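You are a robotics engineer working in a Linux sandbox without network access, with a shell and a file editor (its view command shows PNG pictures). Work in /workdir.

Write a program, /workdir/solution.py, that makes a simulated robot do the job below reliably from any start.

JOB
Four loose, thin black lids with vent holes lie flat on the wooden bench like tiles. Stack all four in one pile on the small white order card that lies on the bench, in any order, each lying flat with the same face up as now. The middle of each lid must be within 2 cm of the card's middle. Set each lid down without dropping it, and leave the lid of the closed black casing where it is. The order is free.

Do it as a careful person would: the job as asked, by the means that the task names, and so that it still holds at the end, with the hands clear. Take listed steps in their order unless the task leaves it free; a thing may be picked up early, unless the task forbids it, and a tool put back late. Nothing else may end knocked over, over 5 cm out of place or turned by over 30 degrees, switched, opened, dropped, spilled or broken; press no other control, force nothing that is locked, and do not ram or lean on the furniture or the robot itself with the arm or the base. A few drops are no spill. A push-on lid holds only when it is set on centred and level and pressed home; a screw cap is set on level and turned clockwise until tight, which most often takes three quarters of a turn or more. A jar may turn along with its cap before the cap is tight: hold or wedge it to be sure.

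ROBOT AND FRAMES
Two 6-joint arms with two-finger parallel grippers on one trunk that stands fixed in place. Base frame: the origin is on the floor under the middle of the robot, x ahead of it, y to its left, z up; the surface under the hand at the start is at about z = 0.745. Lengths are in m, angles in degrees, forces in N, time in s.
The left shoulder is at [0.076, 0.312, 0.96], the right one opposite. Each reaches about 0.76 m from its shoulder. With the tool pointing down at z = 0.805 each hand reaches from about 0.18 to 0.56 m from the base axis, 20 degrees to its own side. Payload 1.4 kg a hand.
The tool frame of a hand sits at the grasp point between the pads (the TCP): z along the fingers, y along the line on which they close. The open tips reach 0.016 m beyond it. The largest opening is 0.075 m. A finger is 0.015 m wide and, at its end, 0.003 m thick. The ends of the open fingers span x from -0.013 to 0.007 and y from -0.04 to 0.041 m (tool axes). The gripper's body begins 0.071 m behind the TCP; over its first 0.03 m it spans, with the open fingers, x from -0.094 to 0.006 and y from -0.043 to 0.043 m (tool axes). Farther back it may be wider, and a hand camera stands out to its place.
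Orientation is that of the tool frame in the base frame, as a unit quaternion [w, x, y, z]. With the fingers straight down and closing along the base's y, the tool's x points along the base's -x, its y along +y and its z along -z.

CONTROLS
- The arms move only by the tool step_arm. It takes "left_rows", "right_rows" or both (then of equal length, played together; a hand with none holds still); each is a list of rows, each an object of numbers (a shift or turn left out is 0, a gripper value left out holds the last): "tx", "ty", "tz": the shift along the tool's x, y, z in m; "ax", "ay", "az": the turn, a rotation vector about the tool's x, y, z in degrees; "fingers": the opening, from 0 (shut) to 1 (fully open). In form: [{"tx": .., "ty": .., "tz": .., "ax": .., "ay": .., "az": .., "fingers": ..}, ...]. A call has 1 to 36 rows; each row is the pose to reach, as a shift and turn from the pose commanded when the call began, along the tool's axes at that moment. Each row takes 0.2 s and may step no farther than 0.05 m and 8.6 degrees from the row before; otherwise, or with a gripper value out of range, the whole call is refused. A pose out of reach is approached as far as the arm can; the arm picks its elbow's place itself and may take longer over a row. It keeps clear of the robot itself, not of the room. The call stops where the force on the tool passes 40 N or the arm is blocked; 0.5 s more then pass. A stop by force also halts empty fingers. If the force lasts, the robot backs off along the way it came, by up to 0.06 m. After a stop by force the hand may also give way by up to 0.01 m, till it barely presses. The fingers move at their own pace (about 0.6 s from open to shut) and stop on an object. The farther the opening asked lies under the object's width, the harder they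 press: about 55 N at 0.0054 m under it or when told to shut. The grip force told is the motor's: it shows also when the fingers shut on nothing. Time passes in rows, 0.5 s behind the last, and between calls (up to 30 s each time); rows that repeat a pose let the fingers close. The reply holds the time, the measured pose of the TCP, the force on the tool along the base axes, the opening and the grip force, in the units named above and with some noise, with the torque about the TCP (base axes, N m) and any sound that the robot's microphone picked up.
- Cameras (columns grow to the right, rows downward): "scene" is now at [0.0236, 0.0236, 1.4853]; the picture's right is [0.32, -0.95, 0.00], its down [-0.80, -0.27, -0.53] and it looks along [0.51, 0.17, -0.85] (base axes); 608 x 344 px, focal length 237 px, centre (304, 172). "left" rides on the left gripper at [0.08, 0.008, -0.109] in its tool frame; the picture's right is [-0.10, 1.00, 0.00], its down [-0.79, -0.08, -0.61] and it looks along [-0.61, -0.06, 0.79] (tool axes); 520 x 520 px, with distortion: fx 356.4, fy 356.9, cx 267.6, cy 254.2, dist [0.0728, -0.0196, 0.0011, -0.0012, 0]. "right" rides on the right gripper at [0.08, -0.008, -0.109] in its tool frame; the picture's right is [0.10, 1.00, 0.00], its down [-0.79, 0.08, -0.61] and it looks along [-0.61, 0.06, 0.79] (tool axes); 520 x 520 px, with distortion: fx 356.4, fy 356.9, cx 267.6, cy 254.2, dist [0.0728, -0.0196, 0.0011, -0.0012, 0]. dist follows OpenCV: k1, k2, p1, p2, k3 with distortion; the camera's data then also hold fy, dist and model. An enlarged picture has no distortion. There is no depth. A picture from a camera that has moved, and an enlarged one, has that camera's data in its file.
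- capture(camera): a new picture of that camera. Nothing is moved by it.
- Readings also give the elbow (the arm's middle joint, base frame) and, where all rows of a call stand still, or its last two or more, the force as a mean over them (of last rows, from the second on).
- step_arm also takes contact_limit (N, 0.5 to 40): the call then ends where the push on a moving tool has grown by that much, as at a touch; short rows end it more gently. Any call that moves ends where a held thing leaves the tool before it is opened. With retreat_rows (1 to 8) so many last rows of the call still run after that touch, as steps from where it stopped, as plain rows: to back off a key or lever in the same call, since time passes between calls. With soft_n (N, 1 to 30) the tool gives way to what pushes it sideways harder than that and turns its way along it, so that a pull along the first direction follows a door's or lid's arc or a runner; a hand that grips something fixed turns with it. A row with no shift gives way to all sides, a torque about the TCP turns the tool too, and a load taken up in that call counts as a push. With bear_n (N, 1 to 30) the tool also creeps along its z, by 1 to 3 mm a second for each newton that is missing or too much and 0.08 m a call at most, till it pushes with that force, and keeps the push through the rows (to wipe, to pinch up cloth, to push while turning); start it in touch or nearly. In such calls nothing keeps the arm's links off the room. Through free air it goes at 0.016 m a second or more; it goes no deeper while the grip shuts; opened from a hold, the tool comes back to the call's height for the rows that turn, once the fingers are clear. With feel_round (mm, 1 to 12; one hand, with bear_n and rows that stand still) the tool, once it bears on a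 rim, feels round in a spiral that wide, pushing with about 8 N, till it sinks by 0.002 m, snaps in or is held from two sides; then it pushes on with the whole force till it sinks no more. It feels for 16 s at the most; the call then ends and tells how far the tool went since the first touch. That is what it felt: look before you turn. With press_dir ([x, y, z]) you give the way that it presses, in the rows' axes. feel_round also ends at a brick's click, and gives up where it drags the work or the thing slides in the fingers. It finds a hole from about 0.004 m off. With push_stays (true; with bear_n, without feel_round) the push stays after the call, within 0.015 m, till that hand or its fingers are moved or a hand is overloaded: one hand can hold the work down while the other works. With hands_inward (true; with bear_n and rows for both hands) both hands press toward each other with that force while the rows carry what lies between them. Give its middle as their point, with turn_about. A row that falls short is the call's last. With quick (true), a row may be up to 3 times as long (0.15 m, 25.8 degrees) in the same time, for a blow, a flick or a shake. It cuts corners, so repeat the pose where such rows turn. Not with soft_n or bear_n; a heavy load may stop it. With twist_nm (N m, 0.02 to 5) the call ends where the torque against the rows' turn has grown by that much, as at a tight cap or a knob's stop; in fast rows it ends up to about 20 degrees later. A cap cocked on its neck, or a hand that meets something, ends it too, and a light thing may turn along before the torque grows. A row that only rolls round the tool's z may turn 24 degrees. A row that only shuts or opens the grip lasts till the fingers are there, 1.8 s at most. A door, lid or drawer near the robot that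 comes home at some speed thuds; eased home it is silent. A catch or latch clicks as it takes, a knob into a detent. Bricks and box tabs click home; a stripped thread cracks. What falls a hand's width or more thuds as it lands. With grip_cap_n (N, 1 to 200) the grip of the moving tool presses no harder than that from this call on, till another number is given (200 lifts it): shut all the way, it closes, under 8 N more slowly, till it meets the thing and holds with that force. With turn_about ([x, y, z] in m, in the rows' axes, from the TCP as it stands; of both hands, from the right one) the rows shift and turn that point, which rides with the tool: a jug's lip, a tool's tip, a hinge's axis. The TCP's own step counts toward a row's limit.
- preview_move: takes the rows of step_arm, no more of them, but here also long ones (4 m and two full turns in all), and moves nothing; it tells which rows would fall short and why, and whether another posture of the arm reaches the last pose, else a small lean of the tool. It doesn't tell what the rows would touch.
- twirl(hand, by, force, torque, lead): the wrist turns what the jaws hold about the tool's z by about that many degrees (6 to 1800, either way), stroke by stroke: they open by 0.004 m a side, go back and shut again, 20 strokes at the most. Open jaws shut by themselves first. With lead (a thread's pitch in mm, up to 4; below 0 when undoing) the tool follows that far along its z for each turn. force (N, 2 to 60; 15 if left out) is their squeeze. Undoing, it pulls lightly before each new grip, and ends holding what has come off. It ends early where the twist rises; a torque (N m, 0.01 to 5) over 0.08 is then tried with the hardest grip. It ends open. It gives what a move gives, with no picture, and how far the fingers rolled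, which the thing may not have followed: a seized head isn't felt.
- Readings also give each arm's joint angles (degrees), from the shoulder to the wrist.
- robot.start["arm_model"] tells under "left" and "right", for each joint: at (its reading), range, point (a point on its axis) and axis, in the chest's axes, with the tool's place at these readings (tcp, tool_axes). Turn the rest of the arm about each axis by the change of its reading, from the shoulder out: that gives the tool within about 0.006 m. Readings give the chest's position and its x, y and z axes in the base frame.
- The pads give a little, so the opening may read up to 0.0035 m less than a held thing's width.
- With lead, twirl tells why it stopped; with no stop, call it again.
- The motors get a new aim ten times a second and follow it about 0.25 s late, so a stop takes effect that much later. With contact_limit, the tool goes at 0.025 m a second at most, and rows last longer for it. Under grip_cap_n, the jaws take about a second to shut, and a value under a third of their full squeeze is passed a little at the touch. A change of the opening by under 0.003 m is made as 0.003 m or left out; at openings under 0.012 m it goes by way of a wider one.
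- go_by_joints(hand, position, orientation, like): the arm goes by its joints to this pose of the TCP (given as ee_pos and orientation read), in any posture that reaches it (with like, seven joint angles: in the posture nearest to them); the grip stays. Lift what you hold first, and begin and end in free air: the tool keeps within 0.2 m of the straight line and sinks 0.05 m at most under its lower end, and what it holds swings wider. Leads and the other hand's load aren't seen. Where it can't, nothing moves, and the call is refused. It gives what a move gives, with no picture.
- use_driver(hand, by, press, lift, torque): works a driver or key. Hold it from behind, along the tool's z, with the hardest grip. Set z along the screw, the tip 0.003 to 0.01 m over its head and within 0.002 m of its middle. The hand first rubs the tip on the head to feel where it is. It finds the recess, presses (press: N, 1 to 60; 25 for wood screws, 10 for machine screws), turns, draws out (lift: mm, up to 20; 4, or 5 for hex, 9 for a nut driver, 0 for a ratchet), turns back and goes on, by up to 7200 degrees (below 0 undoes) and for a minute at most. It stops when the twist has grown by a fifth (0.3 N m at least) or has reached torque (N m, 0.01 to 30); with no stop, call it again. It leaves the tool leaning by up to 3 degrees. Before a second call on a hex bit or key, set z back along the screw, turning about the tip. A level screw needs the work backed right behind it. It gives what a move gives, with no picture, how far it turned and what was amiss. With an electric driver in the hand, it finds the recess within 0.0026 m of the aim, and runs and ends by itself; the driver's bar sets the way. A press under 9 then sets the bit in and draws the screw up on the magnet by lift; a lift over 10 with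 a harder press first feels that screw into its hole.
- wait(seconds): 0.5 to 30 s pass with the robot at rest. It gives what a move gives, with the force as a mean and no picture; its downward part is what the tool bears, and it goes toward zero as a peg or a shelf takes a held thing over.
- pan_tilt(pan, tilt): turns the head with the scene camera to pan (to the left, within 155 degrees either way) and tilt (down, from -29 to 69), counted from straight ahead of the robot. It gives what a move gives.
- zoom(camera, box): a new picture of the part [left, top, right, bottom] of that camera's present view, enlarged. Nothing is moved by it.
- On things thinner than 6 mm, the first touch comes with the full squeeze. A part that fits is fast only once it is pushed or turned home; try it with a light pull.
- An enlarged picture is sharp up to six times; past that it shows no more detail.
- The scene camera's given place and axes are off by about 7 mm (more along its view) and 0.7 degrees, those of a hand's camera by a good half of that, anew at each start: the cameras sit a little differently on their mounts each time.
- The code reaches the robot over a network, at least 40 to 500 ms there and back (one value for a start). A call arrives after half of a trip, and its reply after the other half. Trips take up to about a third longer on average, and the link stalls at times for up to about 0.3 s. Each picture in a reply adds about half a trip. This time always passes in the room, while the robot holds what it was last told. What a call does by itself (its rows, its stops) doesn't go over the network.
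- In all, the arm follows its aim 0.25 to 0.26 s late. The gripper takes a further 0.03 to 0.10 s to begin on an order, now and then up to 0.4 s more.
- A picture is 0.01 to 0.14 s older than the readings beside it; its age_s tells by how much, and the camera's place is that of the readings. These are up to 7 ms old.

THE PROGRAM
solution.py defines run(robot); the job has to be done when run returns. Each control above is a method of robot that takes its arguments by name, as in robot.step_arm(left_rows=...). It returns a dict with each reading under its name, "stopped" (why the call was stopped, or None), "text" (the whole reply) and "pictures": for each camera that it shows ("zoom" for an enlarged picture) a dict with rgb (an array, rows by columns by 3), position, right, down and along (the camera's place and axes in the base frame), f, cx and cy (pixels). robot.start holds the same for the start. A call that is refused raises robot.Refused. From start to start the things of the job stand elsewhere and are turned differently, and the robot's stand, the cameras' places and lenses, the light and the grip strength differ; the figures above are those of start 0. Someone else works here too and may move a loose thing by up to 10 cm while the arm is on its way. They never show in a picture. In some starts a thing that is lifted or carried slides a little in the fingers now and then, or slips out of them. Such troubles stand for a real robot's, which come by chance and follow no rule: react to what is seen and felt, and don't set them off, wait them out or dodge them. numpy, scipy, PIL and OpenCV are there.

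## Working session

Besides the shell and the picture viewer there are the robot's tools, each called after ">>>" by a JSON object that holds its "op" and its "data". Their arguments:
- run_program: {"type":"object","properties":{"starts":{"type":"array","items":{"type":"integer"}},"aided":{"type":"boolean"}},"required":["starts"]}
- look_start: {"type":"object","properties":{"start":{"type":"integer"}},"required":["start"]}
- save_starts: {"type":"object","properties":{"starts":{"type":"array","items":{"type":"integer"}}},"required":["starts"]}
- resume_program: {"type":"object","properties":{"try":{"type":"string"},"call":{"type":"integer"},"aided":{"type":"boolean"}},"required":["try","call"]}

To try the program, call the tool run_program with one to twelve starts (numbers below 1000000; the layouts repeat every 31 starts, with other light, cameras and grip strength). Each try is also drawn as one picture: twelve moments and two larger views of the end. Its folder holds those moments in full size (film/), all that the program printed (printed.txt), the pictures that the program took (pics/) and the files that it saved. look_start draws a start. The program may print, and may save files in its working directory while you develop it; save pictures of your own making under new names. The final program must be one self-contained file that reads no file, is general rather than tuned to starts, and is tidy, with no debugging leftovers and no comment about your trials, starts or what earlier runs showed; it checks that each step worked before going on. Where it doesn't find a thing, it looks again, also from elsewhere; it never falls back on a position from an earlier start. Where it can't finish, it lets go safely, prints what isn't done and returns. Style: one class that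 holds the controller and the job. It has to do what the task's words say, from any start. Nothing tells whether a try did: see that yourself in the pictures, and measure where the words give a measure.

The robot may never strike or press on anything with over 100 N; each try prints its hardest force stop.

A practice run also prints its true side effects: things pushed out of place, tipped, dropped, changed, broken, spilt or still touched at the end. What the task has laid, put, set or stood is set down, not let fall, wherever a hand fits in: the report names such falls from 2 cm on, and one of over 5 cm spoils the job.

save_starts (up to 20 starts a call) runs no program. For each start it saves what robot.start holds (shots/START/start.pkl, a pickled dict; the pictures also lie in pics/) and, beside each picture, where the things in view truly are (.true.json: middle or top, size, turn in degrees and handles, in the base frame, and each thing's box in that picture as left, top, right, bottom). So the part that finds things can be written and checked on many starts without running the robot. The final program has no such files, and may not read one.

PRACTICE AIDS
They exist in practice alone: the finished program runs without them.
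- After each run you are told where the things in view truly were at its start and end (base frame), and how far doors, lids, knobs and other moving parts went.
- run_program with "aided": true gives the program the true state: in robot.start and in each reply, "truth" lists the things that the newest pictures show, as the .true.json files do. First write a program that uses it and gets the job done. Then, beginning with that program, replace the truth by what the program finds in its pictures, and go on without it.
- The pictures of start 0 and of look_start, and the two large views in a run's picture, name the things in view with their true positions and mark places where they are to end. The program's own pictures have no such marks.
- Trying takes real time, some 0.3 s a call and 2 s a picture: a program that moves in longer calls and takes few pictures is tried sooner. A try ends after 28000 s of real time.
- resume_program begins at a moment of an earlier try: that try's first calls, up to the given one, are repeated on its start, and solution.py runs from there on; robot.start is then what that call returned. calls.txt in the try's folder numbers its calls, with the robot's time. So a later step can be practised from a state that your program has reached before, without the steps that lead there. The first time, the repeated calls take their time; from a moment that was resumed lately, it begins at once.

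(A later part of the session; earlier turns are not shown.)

```bash
cd /workdir && cat src/vision.py
```

```text
"""Stack the four loose vented lids on the order card.

The scene camera finds the lids and the card. The arm's readings are too coarse for a
68 mm lid in a 75 mm opening, so each grasp and each set-down is steered by the hand
camera, which fits the outline of the lid or the card relative to the fingertips.

Poses are 4 x 4 matrices. The frame of a lid or the card sits in the middle of its
underside, x along its length and z up. A hand's pose is that of the point between the
fingertips' lowest corners, with the tool's axes.
"""
from types import SimpleNamespace

import cv2
import numpy as np
from scipy.optimize import least_squares
from scipy.spatial.transform import Rotation

BENCH_Z = 0.745
LID = np.array([0.125, 0.068, 0.003])
CARD = np.array([0.127, 0.076, 0.0])
OPENING = 0.075
TIP = np.array([0.0055, 0.0, 0.016])     # the fingertips' corner on the camera's side, tool axes
DOWN = np.diag([-1.0, 1.0, -1.0, 1.0])
CELL = 0.001                             # side of a map's cell

# How far a fit may shift (m) and turn (degrees) a rectangle, in its own axes.
FREE = np.array([0.01, 0.01, 0.01, 4, 4, 6])
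NEARLY_FLAT = np.array([0.01, 0.01, 0.004, 1.5, 1.5, 4])
FLAT = np.array([0.01, 0.01, 1e-6, 1e-3, 1e-3, 6])
PINCHED = np.array([0.005, 1e-6, 1e-6, 1e-3, 3, 1e-3])

SIDE = {"left": 1, "right": -1}
LID_COUNT = 4
MAX_ROUNDS = 24
MAX_LEAN = 34            # the fingers point outward by up to this to reach far things
MAX_STRETCH = 0.955      # of the arm's length
CARRY_HEIGHT = 0.02
PINCH = 0.060            # opening asked for to hold a lid
ON_PILE = 0.014          # a lid this near the card's middle is left where it is


# ---------------------------------------------------------------- geometry

def frame(shift=(0, 0, 0), turn=(0, 0, 0)):
    """Pose from a shift and a rotation vector in degrees."""
    pose = np.eye(4)
    pose[:3, :3] = Rotation.from_rotvec(np.array(turn, float), degrees=True).as_matrix()
    pose[:3, 3] = shift
    return pose


def on_bench(x, y, yaw):
    return frame((x, y, BENCH_Z), (0, 0, yaw))


def turn_of(pose):
    return Rotation.from_matrix(pose[:3, :3]).as_rotvec(degrees=True)


def yaw_of(pose):
    """Direction of a rectangle's length, from -90 to 90 degrees."""
    return (np.degrees(np.arctan2(pose[1, 0], pose[0, 0])) + 90) % 180 - 90


def tilt_of(pose):
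    return np.degrees(np.arccos(np.clip(pose[2, 2], -1, 1)))


def seen_from(origin, pose):
    return np.linalg.solve(origin, pose)


def apart(a, b):
    return np.linalg.norm(a[:2, 3] - b[:2, 3])


def apply(pose, points):
    return np.asarray(points) @ pose[:3, :3].T + pose[:3, 3]


def grid(half_x, half_y, z=0.0, cell=CELL):
    """Points of a plane; the rows of the array run along y, its columns along x."""
    nx, ny = int(round(half_x / cell)), int(round(half_y / cell))
    x, y = np.meshgrid(np.arange(-nx, nx + 1) * cell, np.arange(-ny, ny + 1) * cell)
    return np.dstack([x, y, np.full_like(x, z)])


def covers(pose, size, points, margin=0.0):
    """Which points lie within a rectangle's footprint."""
    local = apply(np.linalg.inv(pose), points)
    return np.all(np.abs(local[..., :2]) <= size[:2] / 2 + margin, axis=-1)


def corners(pose, size, margin=0.0):
    a, b = size[:2] / 2 + margin
    return apply(pose, [(x, y, z) for x in (-a, a) for y in (-b, b) for z in (0, size[2])])


# ---------------------------------------------------------------- pictures

def make_view(picture):
    """A picture with its camera; 'clear' marks the pixels that nothing known hides."""
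    pose = np.eye(4)
    axes = np.column_stack([picture["right"], picture["down"], picture["along"]])
    pose[:3, :3] = Rotation.from_matrix(axes).as_matrix()
    pose[:3, 3] = picture["position"]
    rgb = np.asarray(picture["rgb"], np.float32)
    return SimpleNamespace(
        rgb=rgb, clear=np.ones(rgb.shape[:2], np.float32), pose=pose,
        focal=np.array([picture["f"], picture.get("fy", picture["f"])]),
        centre=np.array([picture["cx"], picture["cy"]]) - 0.5,
        dist=picture.get("dist", np.zeros(5)))


def project(view, points):
    local = (np.asarray(points) - view.pose[:3, 3]) @ view.pose[:3, :3]
    x, y = np.moveaxis(local[..., :2] / np.maximum(local[..., 2:], 0.005), -1, 0)
    k1, k2, p1, p2, k3 = view.dist
    r2 = np.minimum(x * x + y * y, 1.5)
    radial = 1 + r2 * (k1 + r2 * (k2 + r2 * k3))
    u = x * radial + 2 * p1 * x * y + p2 * (r2 + 2 * x * x)
    v = y * radial + 2 * p2 * x * y + p1 * (r2 + 2 * y * y)
    return np.stack([u, v], axis=-1) * view.focal + view.centre


def sample(view, points):
    """The picture's colours at an array of points, and which of the points are in sight."""
    pixels = project(view, points).astype(np.float32)
    return (cv2.remap(view.rgb, pixels, None, cv2.INTER_LINEAR),
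            cv2.remap(view.clear, pixels, None, cv2.INTER_LINEAR) > 0.99)


def hide(view, points):
    """Mark what the convex body with these corners hides."""
    hull = cv2.convexHull(np.round(project(view, points)).astype(np.int32))
    cv2.fillConvexPoly(view.clear, hull, 0)


def blueness(rgb):
    """Low for wood and high for the white card, in light and in shade."""
    return np.log((rgb[..., 2] + 8) / (rgb[..., 0] + 8))


def make_map(view, pose, half_x, half_y, z=0.0):
    """The plane round a pose as seen from above, sorted into black, white and wood."""
    points = apply(pose, grid(half_x, half_y, z))
    rgb, known = sample(view, points)
    grey, blue = rgb.mean(axis=2), blueness(cv2.blur(rgb, (3, 3)))
    lit = known & (grey > 0.6 * np.percentile(grey[known], 90)) if known.any() else known
    wood_blue = np.percentile(blue[lit], 30) if lit.any() else 0.0
    wood_grey = np.median(grey[lit & (blue <= wood_blue + 0.05)]) if lit.any() else 1.0
    black = known & (grey < 0.42 * wood_grey)
    pale = blue > wood_blue + 0.22
    return SimpleNamespace(
        pose=pose, points=points, known=known, shade=grey / wood_grey, black=black,
        white=known & pale & (grey > 0.85 * wood_grey), wood=known & ~black & ~pale)


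def match_rectangles(chart, filled, size, yaws, least):
    """Poses, best first, at which a rectangle lies on 'filled' with its rim against other
    things. Each comes with its score, which is 1 for a rectangle that is free all round."""
    signed = np.where(filled, 1, -1).astype(np.float32) * chart.known
    signed = cv2.blur(signed, (3, 3))[::2, ::2]
    points = grid(0.084, 0.084, cell=2 * CELL)
    scores = []
    for yaw in yaws:
        core, body, outer = (covers(frame(turn=(0, 0, yaw)), size, points, margin)
                             for margin in (-0.006, 0, 0.006))
        rim, ring = body & ~core, outer & ~body
        kernel = 0.4 * rim / rim.sum() + 0.2 * core / core.sum() - 0.4 * ring / ring.sum()
        scores.append(cv2.filter2D(signed, -1, kernel.astype(np.float32),
                                   borderType=cv2.BORDER_CONSTANT))
    best, which = np.max(scores, axis=0), np.argmax(scores, axis=0)
    peaks = (best >= cv2.dilate(best, np.ones((7, 7)))) & (best > least)
    middle = (np.array(filled.shape) - 1) / 2
    found = []
    for row, column in np.argwhere(peaks):
        y, x = (2 * np.array([row, column]) - middle) * CELL
        pose = chart.pose @ frame((x, y, 0), (0, 0, yaws[which[row, column]]))
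        found.append((best[row, column], pose))
    return sorted(found, key=lambda match: -match[0])


def outline(view, pose, size):
    """Points along a flat box's silhouette and their outward directions, in its frame."""
    eye = seen_from(pose, view.pose)[:3, 3]
    points, normals = [], []
    for axis, sign in ((0, -1), (0, 1), (1, -1), (1, 1)):
        normal, along = sign * np.eye(3)[axis], np.eye(3)[1 - axis]
        height = 0 if eye @ normal > size[axis] / 2 else size[2]
        half = size[1 - axis] / 2 - 0.003
        for place in np.linspace(-half, half, int(half / 0.001)):
            points.append(normal * size[axis] / 2 + along * place + (0, 0, height))
            normals.append(normal)
    return np.array(points), np.array(normals)


def steepest(profiles, known):
    """For each row, the fractional index at which its known part rises most."""
    rise = np.gradient(cv2.GaussianBlur(profiles, (7, 1), 1.2), axis=1) * known
    index = np.clip(np.argmax(rise, axis=1), 1, rise.shape[1] - 2)
    before, peak, after = (rise[np.arange(len(rise)), index + k] for k in (-1, 0, 1))
    shift = 0.5 * (after - before) / np.maximum(2 * peak - before - after, 1e-6)
    return index + np.clip(shift, -1, 1)


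def find_edges(view, pose, size, reach):
    """The silhouette's points that have a lid's or the card's edge within reach: the
    points, their outward directions and the edge's pixels."""
    points, normals = outline(view, pose, size)
    offsets = np.linspace(-reach, reach, 41)
    rgb, known = sample(view, apply(pose, points[:, None] + normals[:, None] * offsets[:, None]))
    index = steepest(rgb.mean(axis=2) if size[2] else 0.6 * rgb[..., 0] - rgb[..., 2], known)
    edges = points + normals * np.interp(index, np.arange(len(offsets)), offsets)[:, None]
    pixel = np.linalg.norm(view.pose[:3, 3] - pose[:3, 3]) / view.focal[0]
    flanks = np.array([-1.25, -1, -0.75, 0.75, 1, 1.25]) * max(0.002, 1.3 * pixel)
    rgb, beside = sample(view, apply(pose, edges[:, None] + normals[:, None] * flanks[:, None]))
    inner, outer = rgb[:, :3].mean(axis=1), rgb[:, 3:].mean(axis=1)
    if size[2]:
        good = outer.mean(axis=1) > 1.6 * inner.mean(axis=1) + 10
    else:
        good = (blueness(inner) > blueness(outer) + 0.1) & (outer[:, 0] > 0.45 * inner[:, 0])
    good &= beside.all(axis=1) & (index > 2) & (index < len(offsets) - 3)
    return points[good], normals[good], project(view, apply(pose, edges[good]))


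def fit_rectangle(view, pose, size, reaches, spread):
    """Fit a lid's or the card's outline to the picture's edges. Gives the pose and, for the
    near, far, right and left side, the share of it that lies on an edge."""
    for reach in reaches:
        points, normals, pixels = find_edges(view, pose, size, reach)
        if len(points) < 14:
            return pose, np.zeros(4)
        along = (project(view, apply(pose, points + 0.001 * np.cross(normals, (0, 0, 1))))
                 - project(view, apply(pose, points)))
        across = along[:, ::-1] * (1, -1) / np.linalg.norm(along, axis=1)[:, None]

        def moved(step):
            return pose @ frame(*np.split(step * spread, 2))

        def misfit(step):
            gaps = np.sum((project(view, apply(moved(step), points)) - pixels) * across, axis=1)
            return np.concatenate([gaps, 0.3 * step])

        step = least_squares(misfit, np.zeros(6), loss="soft_l1", ftol=1e-4).x
        step = least_squares(misfit, step, loss="cauchy", f_scale=0.7, ftol=1e-5).x
        fitting = normals[np.abs(misfit(step)[:-6]) < 1.0]
        pose = moved(step)
    sides = np.array([(-1, 0, 0), (1, 0, 0), (0, -1, 0), (0, 1, 0)]).T
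    return pose, (fitting @ sides > 0.5).sum(axis=0) / (outline(view, pose, size)[1] @ sides > 0.5).sum(axis=0)


def hide_gripper(view, hand_pose, width):
    """Mark what the fingers and the gripper's body hide from the hand camera."""
    sections = ((0.001, -0.013, 0.0045), (-0.028, -0.041, 0.012), (-0.085, -0.1, 0.045))
    for side in (-1, 1):
        rings = [[(x, side * (width / 2 + y), z) for x in (0.002, back) for y in (-0.0007, thick)]
                 for z, back, thick in sections]
        for lower, upper in zip(rings, rings[1:]):
            hide(view, apply(hand_pose, lower + upper))
    hide(view, apply(hand_pose, [(0.01, y, z) for y in (-0.07, 0.07) for z in (-0.083, -0.13)]))


def find_fingertip(view, hand_pose, y):
    """Pixel of the corner of the fingertip at y, or None unless it stands out clearly."""
    points = apply(hand_pose, grid(0.024, 0.018, cell=0.0002) * (1, np.sign(y), 1) + (0, y, 0))
    rgb, known = sample(view, points)
    red = cv2.GaussianBlur(rgb[..., 0], (0, 0), 0.8)
    finger, ground = np.percentile(red, (7, 60))
    if not known.all() or ground < 1.6 * finger + 10:
        return None
    dark = red < 0.55 * finger + 0.45 * ground
    _, labels, stats, _ = cv2.connectedComponentsWithStats(dark.astype(np.uint8))
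    dark = labels == 1 + np.argmax(stats[1:, cv2.CC_STAT_AREA])
    thickness = dark.sum(axis=0)
    end = np.flatnonzero(thickness >= 4)[-1]
    if not 45 < end < dark.shape[1] - 10 or not 10 < thickness[end - 15] < 32:
        return None
    inner = np.argmax(dark[:, end - 40:end - 10], axis=0)
    if np.ptp(inner) > 5 or inner.min() < 5:
        return None
    row = inner.mean() - 0.5
    return project(view, points[0, end] + row * (points[1, end] - points[0, end]))


def fit_mount(view, hand_pose, width):
    """The correction of a hand camera's pose that puts the fingertips where they are seen."""
    sides = (-width / 2, width / 2)
    pixels = [find_fingertip(view, hand_pose, y) for y in sides]
    if any(pixel is None for pixel in pixels):
        return None
    tips = apply(hand_pose, [(0, y, 0) for y in sides])
    spread = np.array([0.003, 0.003, 0.004, 0.3, 0.3, 0.3])

    def misfit(step):
        moved = SimpleNamespace(**{**vars(view), "pose": view.pose @ frame(*np.split(step * spread, 2))})
        return np.concatenate([(project(moved, tips) - pixels).ravel(), 0.7 * step])

    step = least_squares(misfit, np.zeros(6)).x
    return frame(*np.split(step * spread, 2)) if np.abs(step).max() < 4.5 else None


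def find_bench(chart):
    """Which cells of the scene camera's map lie beyond the bench's front edge."""
    woody = (chart.wood * np.minimum(chart.shade, 1)).astype(np.float32)
    rise = cv2.filter2D(woody, -1, np.repeat([[-1.0, 1.0]], 12, axis=1))
    rise *= cv2.erode(chart.known.astype(np.uint8), np.ones((1, 27)))
    rows, columns = np.arange(len(rise)), np.arange(rise.shape[1])
    lines = []
    for slope in np.tan(np.radians(np.arange(-20, 20.1, 0.5))):
        shift = np.round(slope * (rows - rows.mean())).astype(int)[:, None]
        score = np.take_along_axis(rise[::8], np.clip(columns + shift[::8], 0, columns[-1]), axis=1).sum(axis=0)
        lines.append((score.max(), np.argmax(score) + shift))
    return columns > max(lines, key=lambda line: line[0])[1] + 0.006 / CELL


def read_map(chart, layer, points):
    """A layer's mean over those of the points that are in sight; 0 if there are none."""
    local = apply(np.linalg.inv(chart.pose), points).reshape(-1, 3)
    cells = np.round(local[:, 1::-1] / CELL + (np.array(layer.shape) - 1) / 2).astype(int)
    cells = tuple(cells[np.all((cells >= 0) & (cells < layer.shape), axis=1)].T)
    values = layer[cells][chart.known[cells]]
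    return float(values.mean()) if len(values) else 0.0


def band(pose, size, inner, outer):
    """Points of a band along a rectangle's outline, between two margins."""
    points = grid(*(size[:2] / 2 + outer), cell=2 * CELL)
    return apply(pose, points[~covers(np.eye(4), size, points, inner)])


def vent_glow(chart, lid):
    """How much brighter all four fields of vents are than a lid's plain ends."""
    vents = [grid(0.016, 0.008) + (x, y, 0) for x in (-0.018, 0.018) for y in (-0.016, 0.016)]
    ends = [grid(0.005, 0.026) + (x, 0, 0) for x in (-0.051, 0.051)]
    return (min(read_map(chart, chart.shade, apply(lid, field)) for field in vents)
            - max(read_map(chart, chart.shade, apply(lid, end)) for end in ends))


def find_lids(view, chart, open_bench):
    """The lids on the scene camera's map. A black rectangle counts if the bench shows
    through its vents, or if it lies where nothing but lids and the card lay at first."""
    lids, unclaimed = [], chart.black.copy()
    for _, lid in match_rectangles(chart, chart.black, LID, np.arange(-90, 90, 5), 0.42):
        body = apply(lid, grid(*(LID[:2] / 2 - 0.003), cell=2 * CELL))
        if (read_map(chart, chart.bench, body) < 0.5
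                or read_map(chart, chart.black, band(lid, LID, -0.007, -0.003)) < 0.8
                or read_map(chart, unclaimed, body) < 0.06
                or vent_glow(chart, lid) < 0.025 and read_map(chart, open_bench, body) < 0.9):
            continue
        lid, sides = fit_rectangle(view, lid, LID, (0.006, 0.005), FLAT)
        if sides.sum() > 1.2:
            lids.append(on_bench(*lid[:2, 3], yaw_of(lid)))
            unclaimed &= ~covers(lid, LID, chart.points, 0.004)
    return lids


def find_card(view, chart, yaws, spread):
    """The card on a map, where lids may cover most of it, or None."""
    covered = cv2.morphologyEx(chart.black.astype(np.uint8), cv2.MORPH_CLOSE, np.ones((9, 9)))
    bare = SimpleNamespace(
        pose=chart.pose, known=(chart.white | chart.wood) & (cv2.dilate(covered, np.ones((5, 5))) == 0))
    white = chart.points[chart.white & bare.known]

    def fills(card, slack):
        return (covers(card, CARD, white).sum() > 150
                and read_map(bare, chart.white, band(card, CARD, -1, -slack)) > 0.8
                and read_map(bare, chart.white, band(card, CARD, slack, 0.012)) < 0.15)

    for _, card in match_rectangles(bare, chart.white, CARD, yaws, 0.05):
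        if fills(card, 0.005):
            card, sides = fit_rectangle(view, card, CARD, (0.006, 0.004, 0.003), spread)
            log('   card?', sides, fills(card, 0.003))  #D
            if sides[:2].max() > 0.08 and sides[2:].max() > 0.08 and fills(card, 0.003):
                return card
    return None
```

```bash
cd /workdir && cat src/control.py
```

```text
# ---------------------------------------------------------------- reach and room

def grasp_pose(lid, lean):
    """The hand across a lid's middle, its tips level with the lid's underside."""
    return lid @ frame((-0.003, 0, 0.0006 + 0.0023 * np.sin(np.radians(lean))), (0, -lean, 0)) @ DOWN


def raised(pose, height):
    return frame((0, 0, height)) @ pose


def stretch(hand, pose):
    """The share of its length that the arm needs for a hand's pose."""
    wrist = apply(pose, (-0.0495, 0, -0.183)) - (0.06, 0.3 * SIDE[hand], 0.96)
    radius = np.linalg.norm(wrist[:2])
    link = np.array([pose[:2, 2] @ wrist[:2] / radius, pose[2, 2]])
    return np.linalg.norm((radius - 0.02, wrist[2]) - 0.0735 * link / np.linalg.norm(link)) / 0.516


def facing(hand, pose):
    """A rectangle's pose with its x pointing away from that hand's shoulder."""
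    outward = pose[:2, 3] - (0.06, 0.3 * SIDE[hand])
    return pose if pose[:2, 0] @ outward >= 0 else pose @ frame(turn=(0, 0, 180))


def least_lean(hand, *places):
    """The least lean with which the hand reaches lids at all these places; inf if none does."""
    for lean in range(2, MAX_LEAN + 1, 2):
        if all(stretch(hand, grasp_pose(facing(hand, place), lean)) < MAX_STRETCH for place in places):
            return lean
    return np.inf


def best_hand(lid, *places):
    """The hand that suits a lid and reaches these places too, or None."""
    hand = min(SIDE, key=lambda hand: least_lean(hand, lid, *places) - 20 * SIDE[hand] * lid[1, 3])
    return hand if least_lean(hand, lid, *places) <= MAX_LEAN else None


def finger_room(lid):
    """The patches beside a lid on which the open fingertips come down."""
    patch = grid(0.014, 0.004, cell=2 * CELL).reshape(-1, 3)
    return apply(lid, np.vstack([patch + (0.003, y, 0) for y in (-0.04, 0.04)]))


def footprint(place, margin):
    return apply(place, grid(*(LID[:2] / 2 + margin), cell=2 * CELL))


def in_the_way(lid, points):
    return covers(lid, LID, points).any()


def between(start, end):
    """Poses along the straight way from one to the other."""
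    way = seen_from(start, end)
    count = 2 + int(apart(start, end) / 0.02)
    return [start @ frame(way[:3, 3] * part, turn_of(way) * part) for part in np.linspace(0, 1, count)]


def plan_pile(card, lids):
    """The pile's place: on the card's middle, turned so that the card's corners stay in sight,
    that the loose lids are not in the way and that both hands reach it with little lean."""
    def cost(place):
        blocking = sum(in_the_way(lid, footprint(place, 0.01)) for lid in lids)
        leans = [min(least_lean(hand, place), 60) for hand in SIDE]
        hiding = max(0, 35 - abs(yaw_of(seen_from(card, place))))
        return 100 * max(blocking - 1, 0) + max(leans) + 0.3 * (min(leans) + hiding) + 0.1 * abs(yaw_of(place))

    places = [on_bench(*card[:2, 3], yaw) for yaw in range(-45, 46, 3)]
    return min((place for place in places if abs(yaw_of(seen_from(card, place))) >= 24), key=cost)


def spots_round(lid, yaw):
    """Places round a lid, the nearest first."""
    for radius in np.arange(0.02, 0.45, 0.015):
        for angle in np.radians(np.arange(0, 360, 15)):
            yield on_bench(*lid[:2, 3] - radius * np.array([np.cos(angle), np.sin(angle)]), yaw)


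# ---------------------------------------------------------------- the robot and the job

class LidStacker:
    def __init__(self, robot):
        self.robot = robot
        self.reply = None
        self.at = {}                    # each hand's pose as read
        self.take_readings(robot.start)
        self.aim = dict(self.at)        # and as commanded
        self.camera = {hand: seen_from(self.at[hand], make_view(robot.start["pictures"][hand]).pose)
                       for hand in SIDE}
        self.mount = {}                 # correction of each hand camera's pose
        self.bias = {hand: np.eye(4) for hand in SIDE}   # from the map to a hand's readings
        self.parked = set()
        self.chart = None               # the scene camera's latest map
        self.open_bench = None          # its cells that no casing or other dark thing stands on
        self.card = None
        self.loose, self.piled = [], []  # the lids on the map, those that moved last first
        self.stacked = 0
        self.missed_card = None         # where a hand looked for the card in vain

    # ---- moving

    def take_readings(self, reply):
        self.reply = reply
        for hand in SIDE:
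            w, *xyz = reply[hand + "_orientation"]
            turn = Rotation.from_quat([*xyz, w]).as_rotvec(degrees=True)
            self.at[hand] = frame(reply[hand + "_ee_pos"], turn) @ frame(TIP)

    def play(self, hand, rows):
        self.take_readings(self.robot.step_arm(**{hand + "_rows": rows}))
        dbg(self, hand)  #D
        if self.reply["stopped"]:
            self.aim[hand] = self.at[hand]
            raise RuntimeError(f"the {hand} hand stopped: {self.reply['stopped']}")

    def move(self, hand, goal, stride):
        """Command a straight move that starts and ends gently, by at most stride a row."""
        self.parked.discard(hand)
        start = self.aim[hand]
        way = seen_from(start, goal)
        shift, turn = way[:3, 3], turn_of(way)
        count = int(np.ceil(1.5 * max(np.linalg.norm(shift) / stride, np.linalg.norm(turn) / 7, 0.1)))
        parts = [t * t * (3 - 2 * t) for t in np.arange(1, count + 1) / count] + [1]
        for first in range(0, len(parts), 36):
            poses = [start @ frame(shift * part, turn * part) for part in parts[first:first + 36]]
            steps = [frame(TIP) @ seen_from(self.aim[hand], pose) @ frame(-TIP) for pose in poses]
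            self.play(hand, [dict(zip(("tx", "ty", "tz", "ax", "ay", "az"),
                                      map(float, (*step[:3, 3], *turn_of(step))))) for step in steps])
            self.aim[hand] = poses[-1]

    def nudge(self, hand, goal, gain=1.0):
        """Move the command by what the reading lacks: the soft joints lag behind it."""
        lack = seen_from(self.at[hand], goal)
        self.move(hand, self.aim[hand] @ frame(gain * lack[:3, 3], gain * turn_of(lack)), 0.012)

    def lag(self, hand):
        """How far the command lies below the hand; on a surface it measures the push."""
        return self.at[hand][2, 3] - self.aim[hand][2, 3]

    def touch_down(self, hand, level):
        """Sink, slowly from near this level on, until the hand no longer follows its command."""
        heights = []
        while self.at[hand][2, 3] > level - 0.035 and len(heights) < 40:
            heights.append(self.at[hand][2, 3])
            if len(heights) > 2 and heights[-3] - heights[-1] < 0.0015 and self.lag(hand) > 0.0095:
                return
            step = np.clip(heights[-1] - level, 0.003, 0.012)
            self.move(hand, raised(self.aim[hand], -step), 0.005)
        raise RuntimeError(f"the {hand} hand finds no surface under it")

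    def rise(self, hand, height):
        """Straight up until the fingertips are about this high over the bench."""
        lack = BENCH_Z + self.bias[hand][2, 3] + height - self.at[hand][2, 3]
        if lack > 0.002:
            self.move(hand, raised(self.at[hand], lack + 0.006), 0.01 + lack / 5)

    def park(self, hand):
        """Out of the scene camera's view and the other arm's way."""
        if hand not in self.parked:
            self.rise(hand, 0.09)
            self.move(hand, frame((0.2, 0.55 * SIDE[hand], 0.98)) @ DOWN, 0.045)
            self.parked.add(hand)

    def set_fingers(self, hand, opening):
        if abs(self.reply[hand + "_width"] - opening) > 0.001:
            self.play(hand, [{"fingers": opening / OPENING}] * 3)

    def holds(self, hand):
        return (PINCH + 0.003 < self.reply[hand + "_width"] < OPENING - 0.002
                and self.reply[hand + "_finger_force"] > 5)

    def as_read(self, hand, pose):
        """Where a pose on the map is by that hand's readings."""
        read = frame(turn=turn_of(self.bias[hand])) @ pose
        read[:3, 3] = pose[:3, 3] + self.bias[hand][:3, 3]
        return read

    def learn_bias(self, hand, mapped, seen):
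        self.bias[hand] = frame(seen[:3, 3] - mapped[:3, 3], turn_of(seen @ np.linalg.inv(mapped)))

    # ---- looking

    def map_bench(self, pan):
        """Map the bench with the scene camera; gives the card, or None, and the lids."""
        if not np.allclose(self.reply["head pan, tilt"], (pan, 58), atol=0.5):
            self.take_readings(self.robot.pan_tilt(pan=pan, tilt=58))
        scene = self.robot.start["pictures"]["scene"]
        half = np.array([0.78, 0.44]) * scene["f"]
        box = np.concatenate([(scene["cx"], scene["cy"]) + sign * half for sign in (-1, 1)])
        view = make_view(self.robot.zoom(camera="scene", box=[int(v) for v in box])["pictures"]["zoom"])
        chart = self.chart = make_map(view, on_bench(0.52, 0, 0), 0.32, 0.7, LID[2] / 2)
        chart.bench = find_bench(chart)
        chart.white &= chart.bench
        chart.wood &= chart.bench
        if self.open_bench is None:
            self.open_bench = chart.known & ~chart.black | ~chart.bench
        lids = find_lids(view, chart, self.open_bench)
        for lid in lids:
            self.open_bench |= covers(lid, LID, chart.points, 0.005)
        return find_card(view, chart, np.arange(-90, 90, 5), FLAT), lids

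    def survey(self):
        """Find the card and the lids; the head looks from other angles while one is missing."""
        for hand in SIDE:
            self.park(hand)
        for pan in (0, 20, -20, 0):
            card, lids = self.map_bench(pan)
            if card is None and self.card is not None and any(apart(lid, self.card) < ON_PILE for lid in lids):
                card = self.card        # wholly hidden under the pile
            log('survey', pan, fmt(card), [fmt(l) for l in lids])  #D
            if card is None:
                continue
            middle = frame((0.002, 0, 0)) @ card     # a pile's height shifts it on the map
            piled = [lid for lid in lids if apart(lid, middle) <= ON_PILE]
            loose = [lid for lid in lids if apart(lid, middle) > ON_PILE]
            if loose or self.stacked >= LID_COUNT:
                break
        if card is None:
            raise RuntimeError("the card is not to be seen")
        before = self.loose + self.piled
        self.card, self.piled = card, piled
        self.loose = sorted(loose, key=lambda lid: next(
            (k for k, old in enumerate(before) if apart(lid, old) < 0.005), -1))
        self.stacked = min(max(self.stacked, 1), LID_COUNT - len(loose)) if piled else 0

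    def look(self, hand):
        """A picture of the hand's camera, with the gripper marked as hiding."""
        view = make_view(self.robot.capture(camera=hand)["pictures"][hand])
        self.at[hand] = view.pose @ np.linalg.inv(self.camera[hand])
        if hand in self.mount:
            view.pose = view.pose @ self.mount[hand]
            hide_gripper(view, self.at[hand], self.reply[hand + "_width"])
        return view

    def calibrate(self, hand):
        """Find how the camera sits on the hand, from the fingertips against bare wood."""
        bare = cv2.erode(self.chart.wood.astype(np.uint8), np.ones((111, 1)))
        room = cv2.distanceTransform(bare, cv2.DIST_C, 3) * CELL
        distance = np.linalg.norm(self.chart.points[..., :2] - (0.45, 0.35 * SIDE[hand]), axis=2)
        merit = np.minimum(room, 0.05) - 0.15 * distance
        for _ in range(8):
            spot = self.chart.points[np.unravel_index(np.argmax(merit), merit.shape)]
            merit[np.linalg.norm(self.chart.points - spot, axis=2) < 0.03] = -1
            poses = [frame(spot + (-0.6 * height, 0, height)) @ DOWN for height in (0.075, 0.12, 0.17)]
            pose = next((pose for pose in poses if stretch(hand, pose) < MAX_STRETCH), None)
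            if pose is not None:
                self.move(hand, pose, 0.045)
                view = self.look(hand)
                mount = fit_mount(view, self.at[hand], self.reply[hand + "_width"])
                log('mount', hand, spot, fmt6(mount))  #D
                if mount is not None:
                    self.mount[hand] = mount
                    return
        raise RuntimeError(f"the {hand} camera does not show the fingertips clearly")

    def spot_lid(self, hand, lid, lean):
        """Go to see a lid of the map with the hand camera; gives its pose by the readings."""
        self.set_fingers(hand, OPENING)
        if hand not in self.mount:
            self.calibrate(hand)
        expected = self.as_read(hand, lid)
        back = 0.035 + 0.06 * np.tan(np.radians(lean))
        self.move(hand, grasp_pose(expected @ frame((-back, 0, 0.06)), lean), 0.04)
        view = self.look(hand)
        chart = make_map(view, expected, 0.18, 0.18, LID[2] / 2)
        others = [seen_from(lid, other) for other in self.loose + self.piled if 0 < apart(other, lid) < 0.16]
        ranked = []
        for score, seen in match_rectangles(chart, chart.black, LID, np.arange(-12, 13, 3), 0.35):
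            if apart(seen, expected) < 0.05:
                missing = sum(read_map(chart, ~chart.black, band(seen @ other, LID, -0.02, -0.005))
                              for other in others)
                ranked.append((score - 0.3 * missing, seen))
        for _, seen in sorted(ranked, key=lambda entry: -entry[0])[:3]:
            seen, sides = fit_rectangle(view, seen, LID, (0.008, 0.004, 0.002), FREE)
            log('spot', fmt6(seen_from(lid, seen)), sides)  #D
            if np.sort(sides)[1] > 0.2 and sides.sum() > 1.5:
                self.learn_bias(hand, lid, seen)
                return seen
        raise RuntimeError("a lid is not where the scene camera saw it")

    def refit_lid(self, hand, lid):
        seen, sides = fit_rectangle(self.look(hand), lid, LID, (0.006, 0.003, 0.002), 0.3 * FREE)
        log('refit', fmt6(seen_from(lid, seen)), sides, 'hand', fmt6(seen_from(seen, self.at[hand] @ DOWN)))  #D
        if np.sort(sides)[1] < 0.2 or sides.sum() < 1.3:
            raise RuntimeError("a lid is not where the hand camera saw it")
        return seen

    def refit_held(self, hand, view, held):
        """The held lid's pose in the hand; it can slide along the fingers and tip between them."""
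        if not self.holds(hand):
            raise RuntimeError("a lid has slipped out of the fingers")
        seen, sides = fit_rectangle(view, self.at[hand] @ held, LID, (0.004, 0.002), PINCHED)
        log('held', fmt6(seen_from(self.at[hand] @ held, seen)), sides)  #D
        return held

    def spot_card(self, hand, view, held, card):
        """The card under the held lid, by the readings; None if it isn't there."""
        hide(view, corners(self.at[hand] @ held, LID, 0.001))
        seen = find_card(view, make_map(view, card, 0.12, 0.12), np.arange(-9, 10, 3), NEARLY_FLAT)
        log('card', None if seen is None else fmt6(seen_from(card, seen)))  #D
        return seen if seen is not None and apart(seen, card) < 0.03 else None

    # ---- handling a lid

    def pick(self, hand, lid, lean):
        """Pinch a lid by its long edges; gives its pose in the hand."""
        for step, height in enumerate((0.022, 0.014, 0.009) + (0.007,) * 9):
            self.nudge(hand, grasp_pose(lid @ frame((0, 0, height)), lean), 0.75 if step else 1)
            lid = self.refit_lid(hand, lid)
            error = seen_from(lid, self.at[hand] @ seen_from(grasp_pose(lid, lean), lid))
            if (np.all(np.abs(error[:3, 3]) < (0.006, 0.0012, 0.0105))
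                    and np.all(np.abs(turn_of(error)) < (0.45, 2, 1.5))):
                break
        self.touch_down(hand, grasp_pose(lid, lean)[2, 3])
        lid = self.refit_lid(hand, lid)
        error = seen_from(lid, self.at[hand] @ seen_from(grasp_pose(lid, lean), lid))
        log('CONTACT', hand, 'lean', lean, 'steps', step, fmt6(error))  #D
        if error[2, 3] > 0.0017:
            raise RuntimeError("a fingertip has not come down beside the lid")
        self.set_fingers(hand, PINCH)
        if not self.holds(hand):
            raise RuntimeError("the fingers missed a lid")
        lid = self.refit_lid(hand, lid)
        return seen_from(self.at[hand], lid)

    def carry(self, hand, held, start, end, height):
        """Carry the held lid low from one place of the map to another, in front of the casings."""
        way = [end]
        if not self.passes(start, end, ~self.open_bench, 0.015):
            near, far = sorted((start, end), key=lambda place: place[0, 3])
            way.insert(0, frame((near[0, 3] - far[0, 3], 0, 0)) @ far)
        self.rise(hand, height)
        for place in way:
            self.move(hand, raised(self.as_read(hand, place), height) @ np.linalg.inv(held), 0.02)

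    def set_down(self, hand, level):
        """Lower the held lid till it lies, take the push off it and let go."""
        self.touch_down(hand, level)
        self.move(hand, raised(self.at[hand], -0.003), 0.01)
        self.set_fingers(hand, OPENING)
        self.rise(hand, 0.04)

    def transfer(self, hand, lid, place, onto_card):
        """Take a lid to a place: a free spot on the bench, or the pile's place on the card."""
        lid, place = facing(hand, lid), facing(hand, place)
        log('TRANSFER', hand, fmt(lid), fmt(place), onto_card)  #D
        seen = self.spot_lid(hand, lid, least_lean(hand, lid, place))
        held = self.pick(hand, seen, min(least_lean(hand, seen, self.as_read(hand, place)), MAX_LEAN))
        height = CARRY_HEIGHT + self.stacked * LID[2]
        self.carry(hand, held, lid, place, height)
        if not onto_card:
            self.set_down(hand, self.as_read(hand, place)[2, 3] + 0.003)
            return
        goal = self.centre_on_card(hand, held, place)
        if goal is None:
            self.missed_card = self.card
            self.carry(hand, held, place, lid, height)
            raise RuntimeError("the card is not where the scene camera saw it")
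        self.set_down(hand, goal[2, 3])
        self.look(hand)  #D
        self.stacked += 1

    def centre_on_card(self, hand, held, place):
        """Bring the held lid close over the pile. Gives the hand's pose at which the lid will
        lie, or None if the card has gone."""
        card = self.as_read(hand, self.card)
        top = seen_from(self.card, raised(place, self.stacked * LID[2]))
        confirmed = self.missed_card is not None and apart(self.missed_card, self.card) < 0.005
        for height in (0.012, 0.008, 0.007, 0.007, 0.007, 0.007):
            view = self.look(hand)
            held = self.refit_held(hand, view, held)
            seen = self.spot_card(hand, view, held, card)
            if seen is not None:
                card, confirmed = seen, True
            elif not confirmed:
                return None
            error = seen_from(card @ top, self.at[hand] @ held)
            log('over', fmt6(error))  #D
            if np.all(np.abs(error[:3, 3]) < (0.003, 0.002, 0.011)) and tilt_of(error) < 3:
                break
            self.nudge(hand, card @ top @ frame((0, 0, height)) @ np.linalg.inv(held), 0.8)
        return card @ top @ np.linalg.inv(held)

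    def slide(self, hand, lid, spot):
        """Put the fingertips on a lid and slide it to a spot."""
        shift = spot[:3, 3] - lid[:3, 3]
        lid = facing(hand, lid)
        log('SLIDE', hand, fmt(lid), fmt(spot))  #D
        touch = frame((0 if least_lean(hand, lid, spot) <= MAX_LEAN else -0.045, 0, LID[2]))
        lean = min(least_lean(hand, lid @ touch, frame(shift) @ lid @ touch), MAX_LEAN)
        goal = grasp_pose(self.spot_lid(hand, lid, lean) @ touch, lean)
        self.set_fingers(hand, 0.034)
        self.nudge(hand, raised(goal, 0.02))
        self.nudge(hand, raised(goal, 0.01))
        self.touch_down(hand, goal[2, 3])
        self.look(hand)  #D
        end = self.at[hand][:3, 3] + shift
        for _ in range(int(np.linalg.norm(shift) / 0.02) + 4):
            lack = (end - self.at[hand][:3, 3]) * (1, 1, 0)
            if np.linalg.norm(lack) < 0.003:
                break
            step = lack * min(1, 0.02 / np.linalg.norm(lack)) + (0, 0, self.lag(hand) - 0.011)
            self.move(hand, frame(step) @ self.aim[hand], 0.006)
        self.look(hand)  #D
        self.rise(hand, 0.04)

    def let_go(self):
        """Set down what a hand still holds and take the hands off the bench."""
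        for hand in SIDE:
            if hand not in self.parked:
                if self.holds(hand):
                    self.set_down(hand, BENCH_Z + self.bias[hand][2, 3] + 0.012)
                self.rise(hand, 0.04)
                self.set_fingers(hand, OPENING)

    # ---- the job

    def others(self, lid):
        return [other for other in self.loose + self.piled if other is not lid]

    def passes(self, start, end, taken, margin):
        """Whether a lid gets from one place to another without meeting more of the taken cells."""
        shares = [read_map(self.chart, taken, footprint(place, margin)) for place in between(start, end)]
        return max(shares) <= max(shares[0], shares[-1]) + 0.004

    def can_pinch(self, lid):
        """Whether a lid lies by itself, with room for the fingers on both sides."""
        flanks = apply(lid, grid(0.03, 0.06, cell=2 * CELL) + (0.02, 0, 0))
        return (not any(in_the_way(other, finger_room(lid)) or in_the_way(other, footprint(lid, -0.004))
                        for other in self.others(lid))
                and read_map(self.chart, self.chart.bench, finger_room(lid)) > 0.9
                and read_map(self.chart, ~self.open_bench, flanks) < 0.01)

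    def free_spot(self, lid, pile, sliding):
        """The nearest free spot from which a lid can go on to the pile, with the hand that
        slides or carries it there; (None, None) if there is none."""
        points = self.chart.points
        taken = ~self.open_bench | covers(self.card, CARD, points) | covers(pile, LID, points)
        for other in self.others(lid):
            taken |= covers(other, LID, points)
        for spot in spots_round(lid, yaw_of(lid if sliding else pile)):
            if (read_map(self.chart, taken, footprint(spot, 0.018)) > 0.002
                    or read_map(self.chart, self.chart.bench, footprint(spot, 0)) < 0.9
                    or best_hand(spot, pile) is None):
                continue
            if sliding:
                hand = min(SIDE, key=lambda hand: stretch(hand, grasp_pose(facing(hand, lid), 20)))
                if least_lean(hand, spot) <= MAX_LEAN and self.passes(lid, spot, taken, 0):
                    return best_hand(lid, spot) or hand, spot
            elif best_hand(lid, spot):
                return best_hand(lid, spot), spot
        return None, None

    def next_step(self):
        """Stack one lid, or else move one to where it can be stacked from."""
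        pile = (on_bench(*self.card[:2, 3], yaw_of(self.piled[0])) if self.piled
                else plan_pile(self.card, self.loose))
        blocking = [lid for lid in self.loose if in_the_way(lid, footprint(pile, 0.01))]
        uncovered = [lid for k, lid in enumerate(self.loose)
                     if not any(in_the_way(later, footprint(lid, -0.004)) for later in self.loose[:k])]
        for lid in sorted(uncovered, key=lambda lid: (not any(lid is b for b in blocking),
                                                      not self.can_pinch(lid), apart(lid, pile))):
            if self.can_pinch(lid) and best_hand(lid):
                if best_hand(lid, pile) and all(other is lid for other in blocking):
                    return self.transfer(best_hand(lid, pile), lid, pile, onto_card=True)
                hand, spot = self.free_spot(lid, pile, sliding=False)
                if hand:
                    return self.transfer(hand, lid, spot, onto_card=False)
            hand, spot = self.free_spot(lid, pile, sliding=True)
            if hand:
                return self.slide(hand, lid, spot)
        raise RuntimeError("no hand gets at the remaining lids")

    def run(self):
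        for _ in range(MAX_ROUNDS):
            try:
                self.let_go()
                self.survey()
                if not self.loose:
                    break
                self.next_step()
            except (RuntimeError, self.robot.Refused) as trouble:
                print(f"Trouble: {trouble}.")
        self.let_go()
        if self.stacked == LID_COUNT and not self.loose:
            print("All four lids are stacked on the card.")
        else:
            print(f"Not done: only {self.stacked} of the four lids are known to be stacked on the card.")


def run(robot):
    LidStacker(robot).run()
```

```bash
cd /workdir && cat src/debug.py build.sh src/few.py show.py off.py; ls runs
```

```text
import pickle as _pk, traceback as _tb
np.set_printoptions(precision=2, suppress=True, linewidth=200)
_LINES, _CALLS = [], []
def log(*a): _LINES.append(f'[{len(_CALLS)}] ' + ' '.join(str(x) for x in a))
def fmt(p): return None if p is None else '(%.0f %.0f %.0f)' % (p[0, 3] * 1e3, p[1, 3] * 1e3, yaw_of(p))
def fmt6(p): return None if p is None else '(%.1f %.1f %.1f | %.1f %.1f %.1f)' % (*(p[:3, 3] * 1e3), *turn_of(p))
def dbg(s, h):
    log('   .', h[0], s.reply['time'], 'at', fmt6(s.at[h] @ DOWN), 'lag', ((s.at[h] - s.aim[h])[:3, 3] * 1e3).round(1), 'F', s.reply[h + '_force'], 'w', s.reply[h + '_width'], s.reply[h + '_finger_force'], s.reply['stopped'] or '', s.reply.get('sound', ''))
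_print = print
def print(*a):
    log('PRINT', *a); _print(*a)
class _Spy:
    def __init__(s, r): s.r = r; s.start = r.start; s.Refused = r.Refused
    def __getattr__(s, n):
        def f(**k):
            out = getattr(s.r, n)(**k)
            _CALLS.append((n, k, out))
            return out
        return f
_run = run
def run(robot):
    try:
        _run(_Spy(robot))
    finally:
        open('log.txt', 'w').write('\n'.join(_LINES) + '\n')
        def small(r):
            r = dict(r); r['pictures'] = {c: {**p, 'rgb': cv2.imencode('.png', p['rgb'])[1]} for c, p in r.get('pictures', {}).items()}
            return r
        _pk.dump([('start', {}, small(robot.start))] + [(n, k, small(r)) for n, k, r in _CALLS], open('calls.pkl', 'wb'))
#!/bin/bash
cd /workdir
if [ "$1" = final ]; then cat src/vision.py src/control.py | grep -v '#D$' > solution.py; else cat src/vision.py src/control.py src/debug.py $@ > solution.py; fi
python3 -c "import solution"
MAX_ROUNDS=10
import sys,pickle,cv2,numpy as np,glob
# show.py run cols scale call...
d=glob.glob('runs/'+sys.argv[1])[0]
C=pickle.load(open(d+'/calls.pkl','rb'))
n=int(sys.argv[2]);sc=float(sys.argv[3]);ids=[]
for a in sys.argv[4:]:
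    if '-' in a: lo,hi=map(int,a.split('-'));ids+=[i for i in range(lo,min(hi+1,len(C))) if C[i][2]['pictures']]
    else: ids.append(int(a))
ims=[]
for i in ids:
    p=list(C[i][2]['pictures'].values())[0];im=cv2.imdecode(p['rgb'],1)[...,::-1].copy()
    im=cv2.resize(im,None,fx=sc,fy=sc,interpolation=cv2.INTER_AREA if sc<1 else cv2.INTER_CUBIC);cv2.putText(im,str(i),(4,16),0,.55,(0,0,255),2);ims.append(im)
w=max(i.shape[1] for i in ims);h=max(i.shape[0] for i in ims)
W=np.zeros((h*((len(ims)+n-1)//n),w*n,3),np.uint8)
for k,i in enumerate(ims): W[h*(k//n):h*(k//n)+i.shape[0],w*(k%n):w*(k%n)+i.shape[1]]=i
cv2.imwrite('pics/a.png',W)
import sys,pickle,glob,time
exec(open('src/vision.py').read()+open('src/control.py').read()+open('src/debug.py').read())
print=_print
def log(*a): print(*a)
def load(run):
    C=pickle.load(open(glob.glob('runs/'+run)[0]+'/calls.pkl','rb'))
    return C
def pic(C,i):
    p=dict(list(C[i][2]['pictures'].values())[0]);p['rgb']=cv2.imdecode(p['rgb'],1);return p
def hp(r,h):
    P=np.eye(4);q=r[h+'_orientation'];P[:3,:3]=Rotation.from_quat(q[1:]+q[:1]).as_matrix();P[:3,3]=r[h+'_ee_pos'];return P@frame(TIP)
def handview(C,i):
    h=C[i][1]['camera'];p=dict(C[0][2]['pictures'][h]);p['rgb']=np.zeros((2,2,3))
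    cam=seen_from(hp(C[0][2],h),make_view(p).pose)
    for j,c in enumerate(C):
        if c[0]=='capture' and c[1]['camera']==h:
            v=make_view(pic(C,j));m=fit_mount(v,v.pose@np.linalg.inv(cam),.0751)
            if m is not None: break
    v=make_view(pic(C,i));at=v.pose@np.linalg.inv(cam);v.pose=v.pose@m
    w=[c[2][h+'_width'] for c in C[:i] if h+'_width' in c[2]][-1]
    hide_gripper(v,at,w);return v,at
def mapim(m): return np.dstack([m.white*255+~m.known*90,m.wood*128+m.white*255,(~m.black&m.known)*200]).astype(np.uint8)
def draw(v,*items):
    im=v.rgb[...,::-1].astype(np.uint8).copy()
    for p,size in items:
        if p is not None:
            for u in project(v,apply(p,outline(v,p,size)[0])): cv2.circle(im,tuple(np.round(u).astype(int).tolist()),0,(0,0,255) if size[2] else (0,200,0),-1)
    return im
002_start0
003_start0
004_start0
005_start15
005_start16
005_start17
005_start8
006_start0
007_start4
008_start16
008_start3
008_start4
008_start8
```

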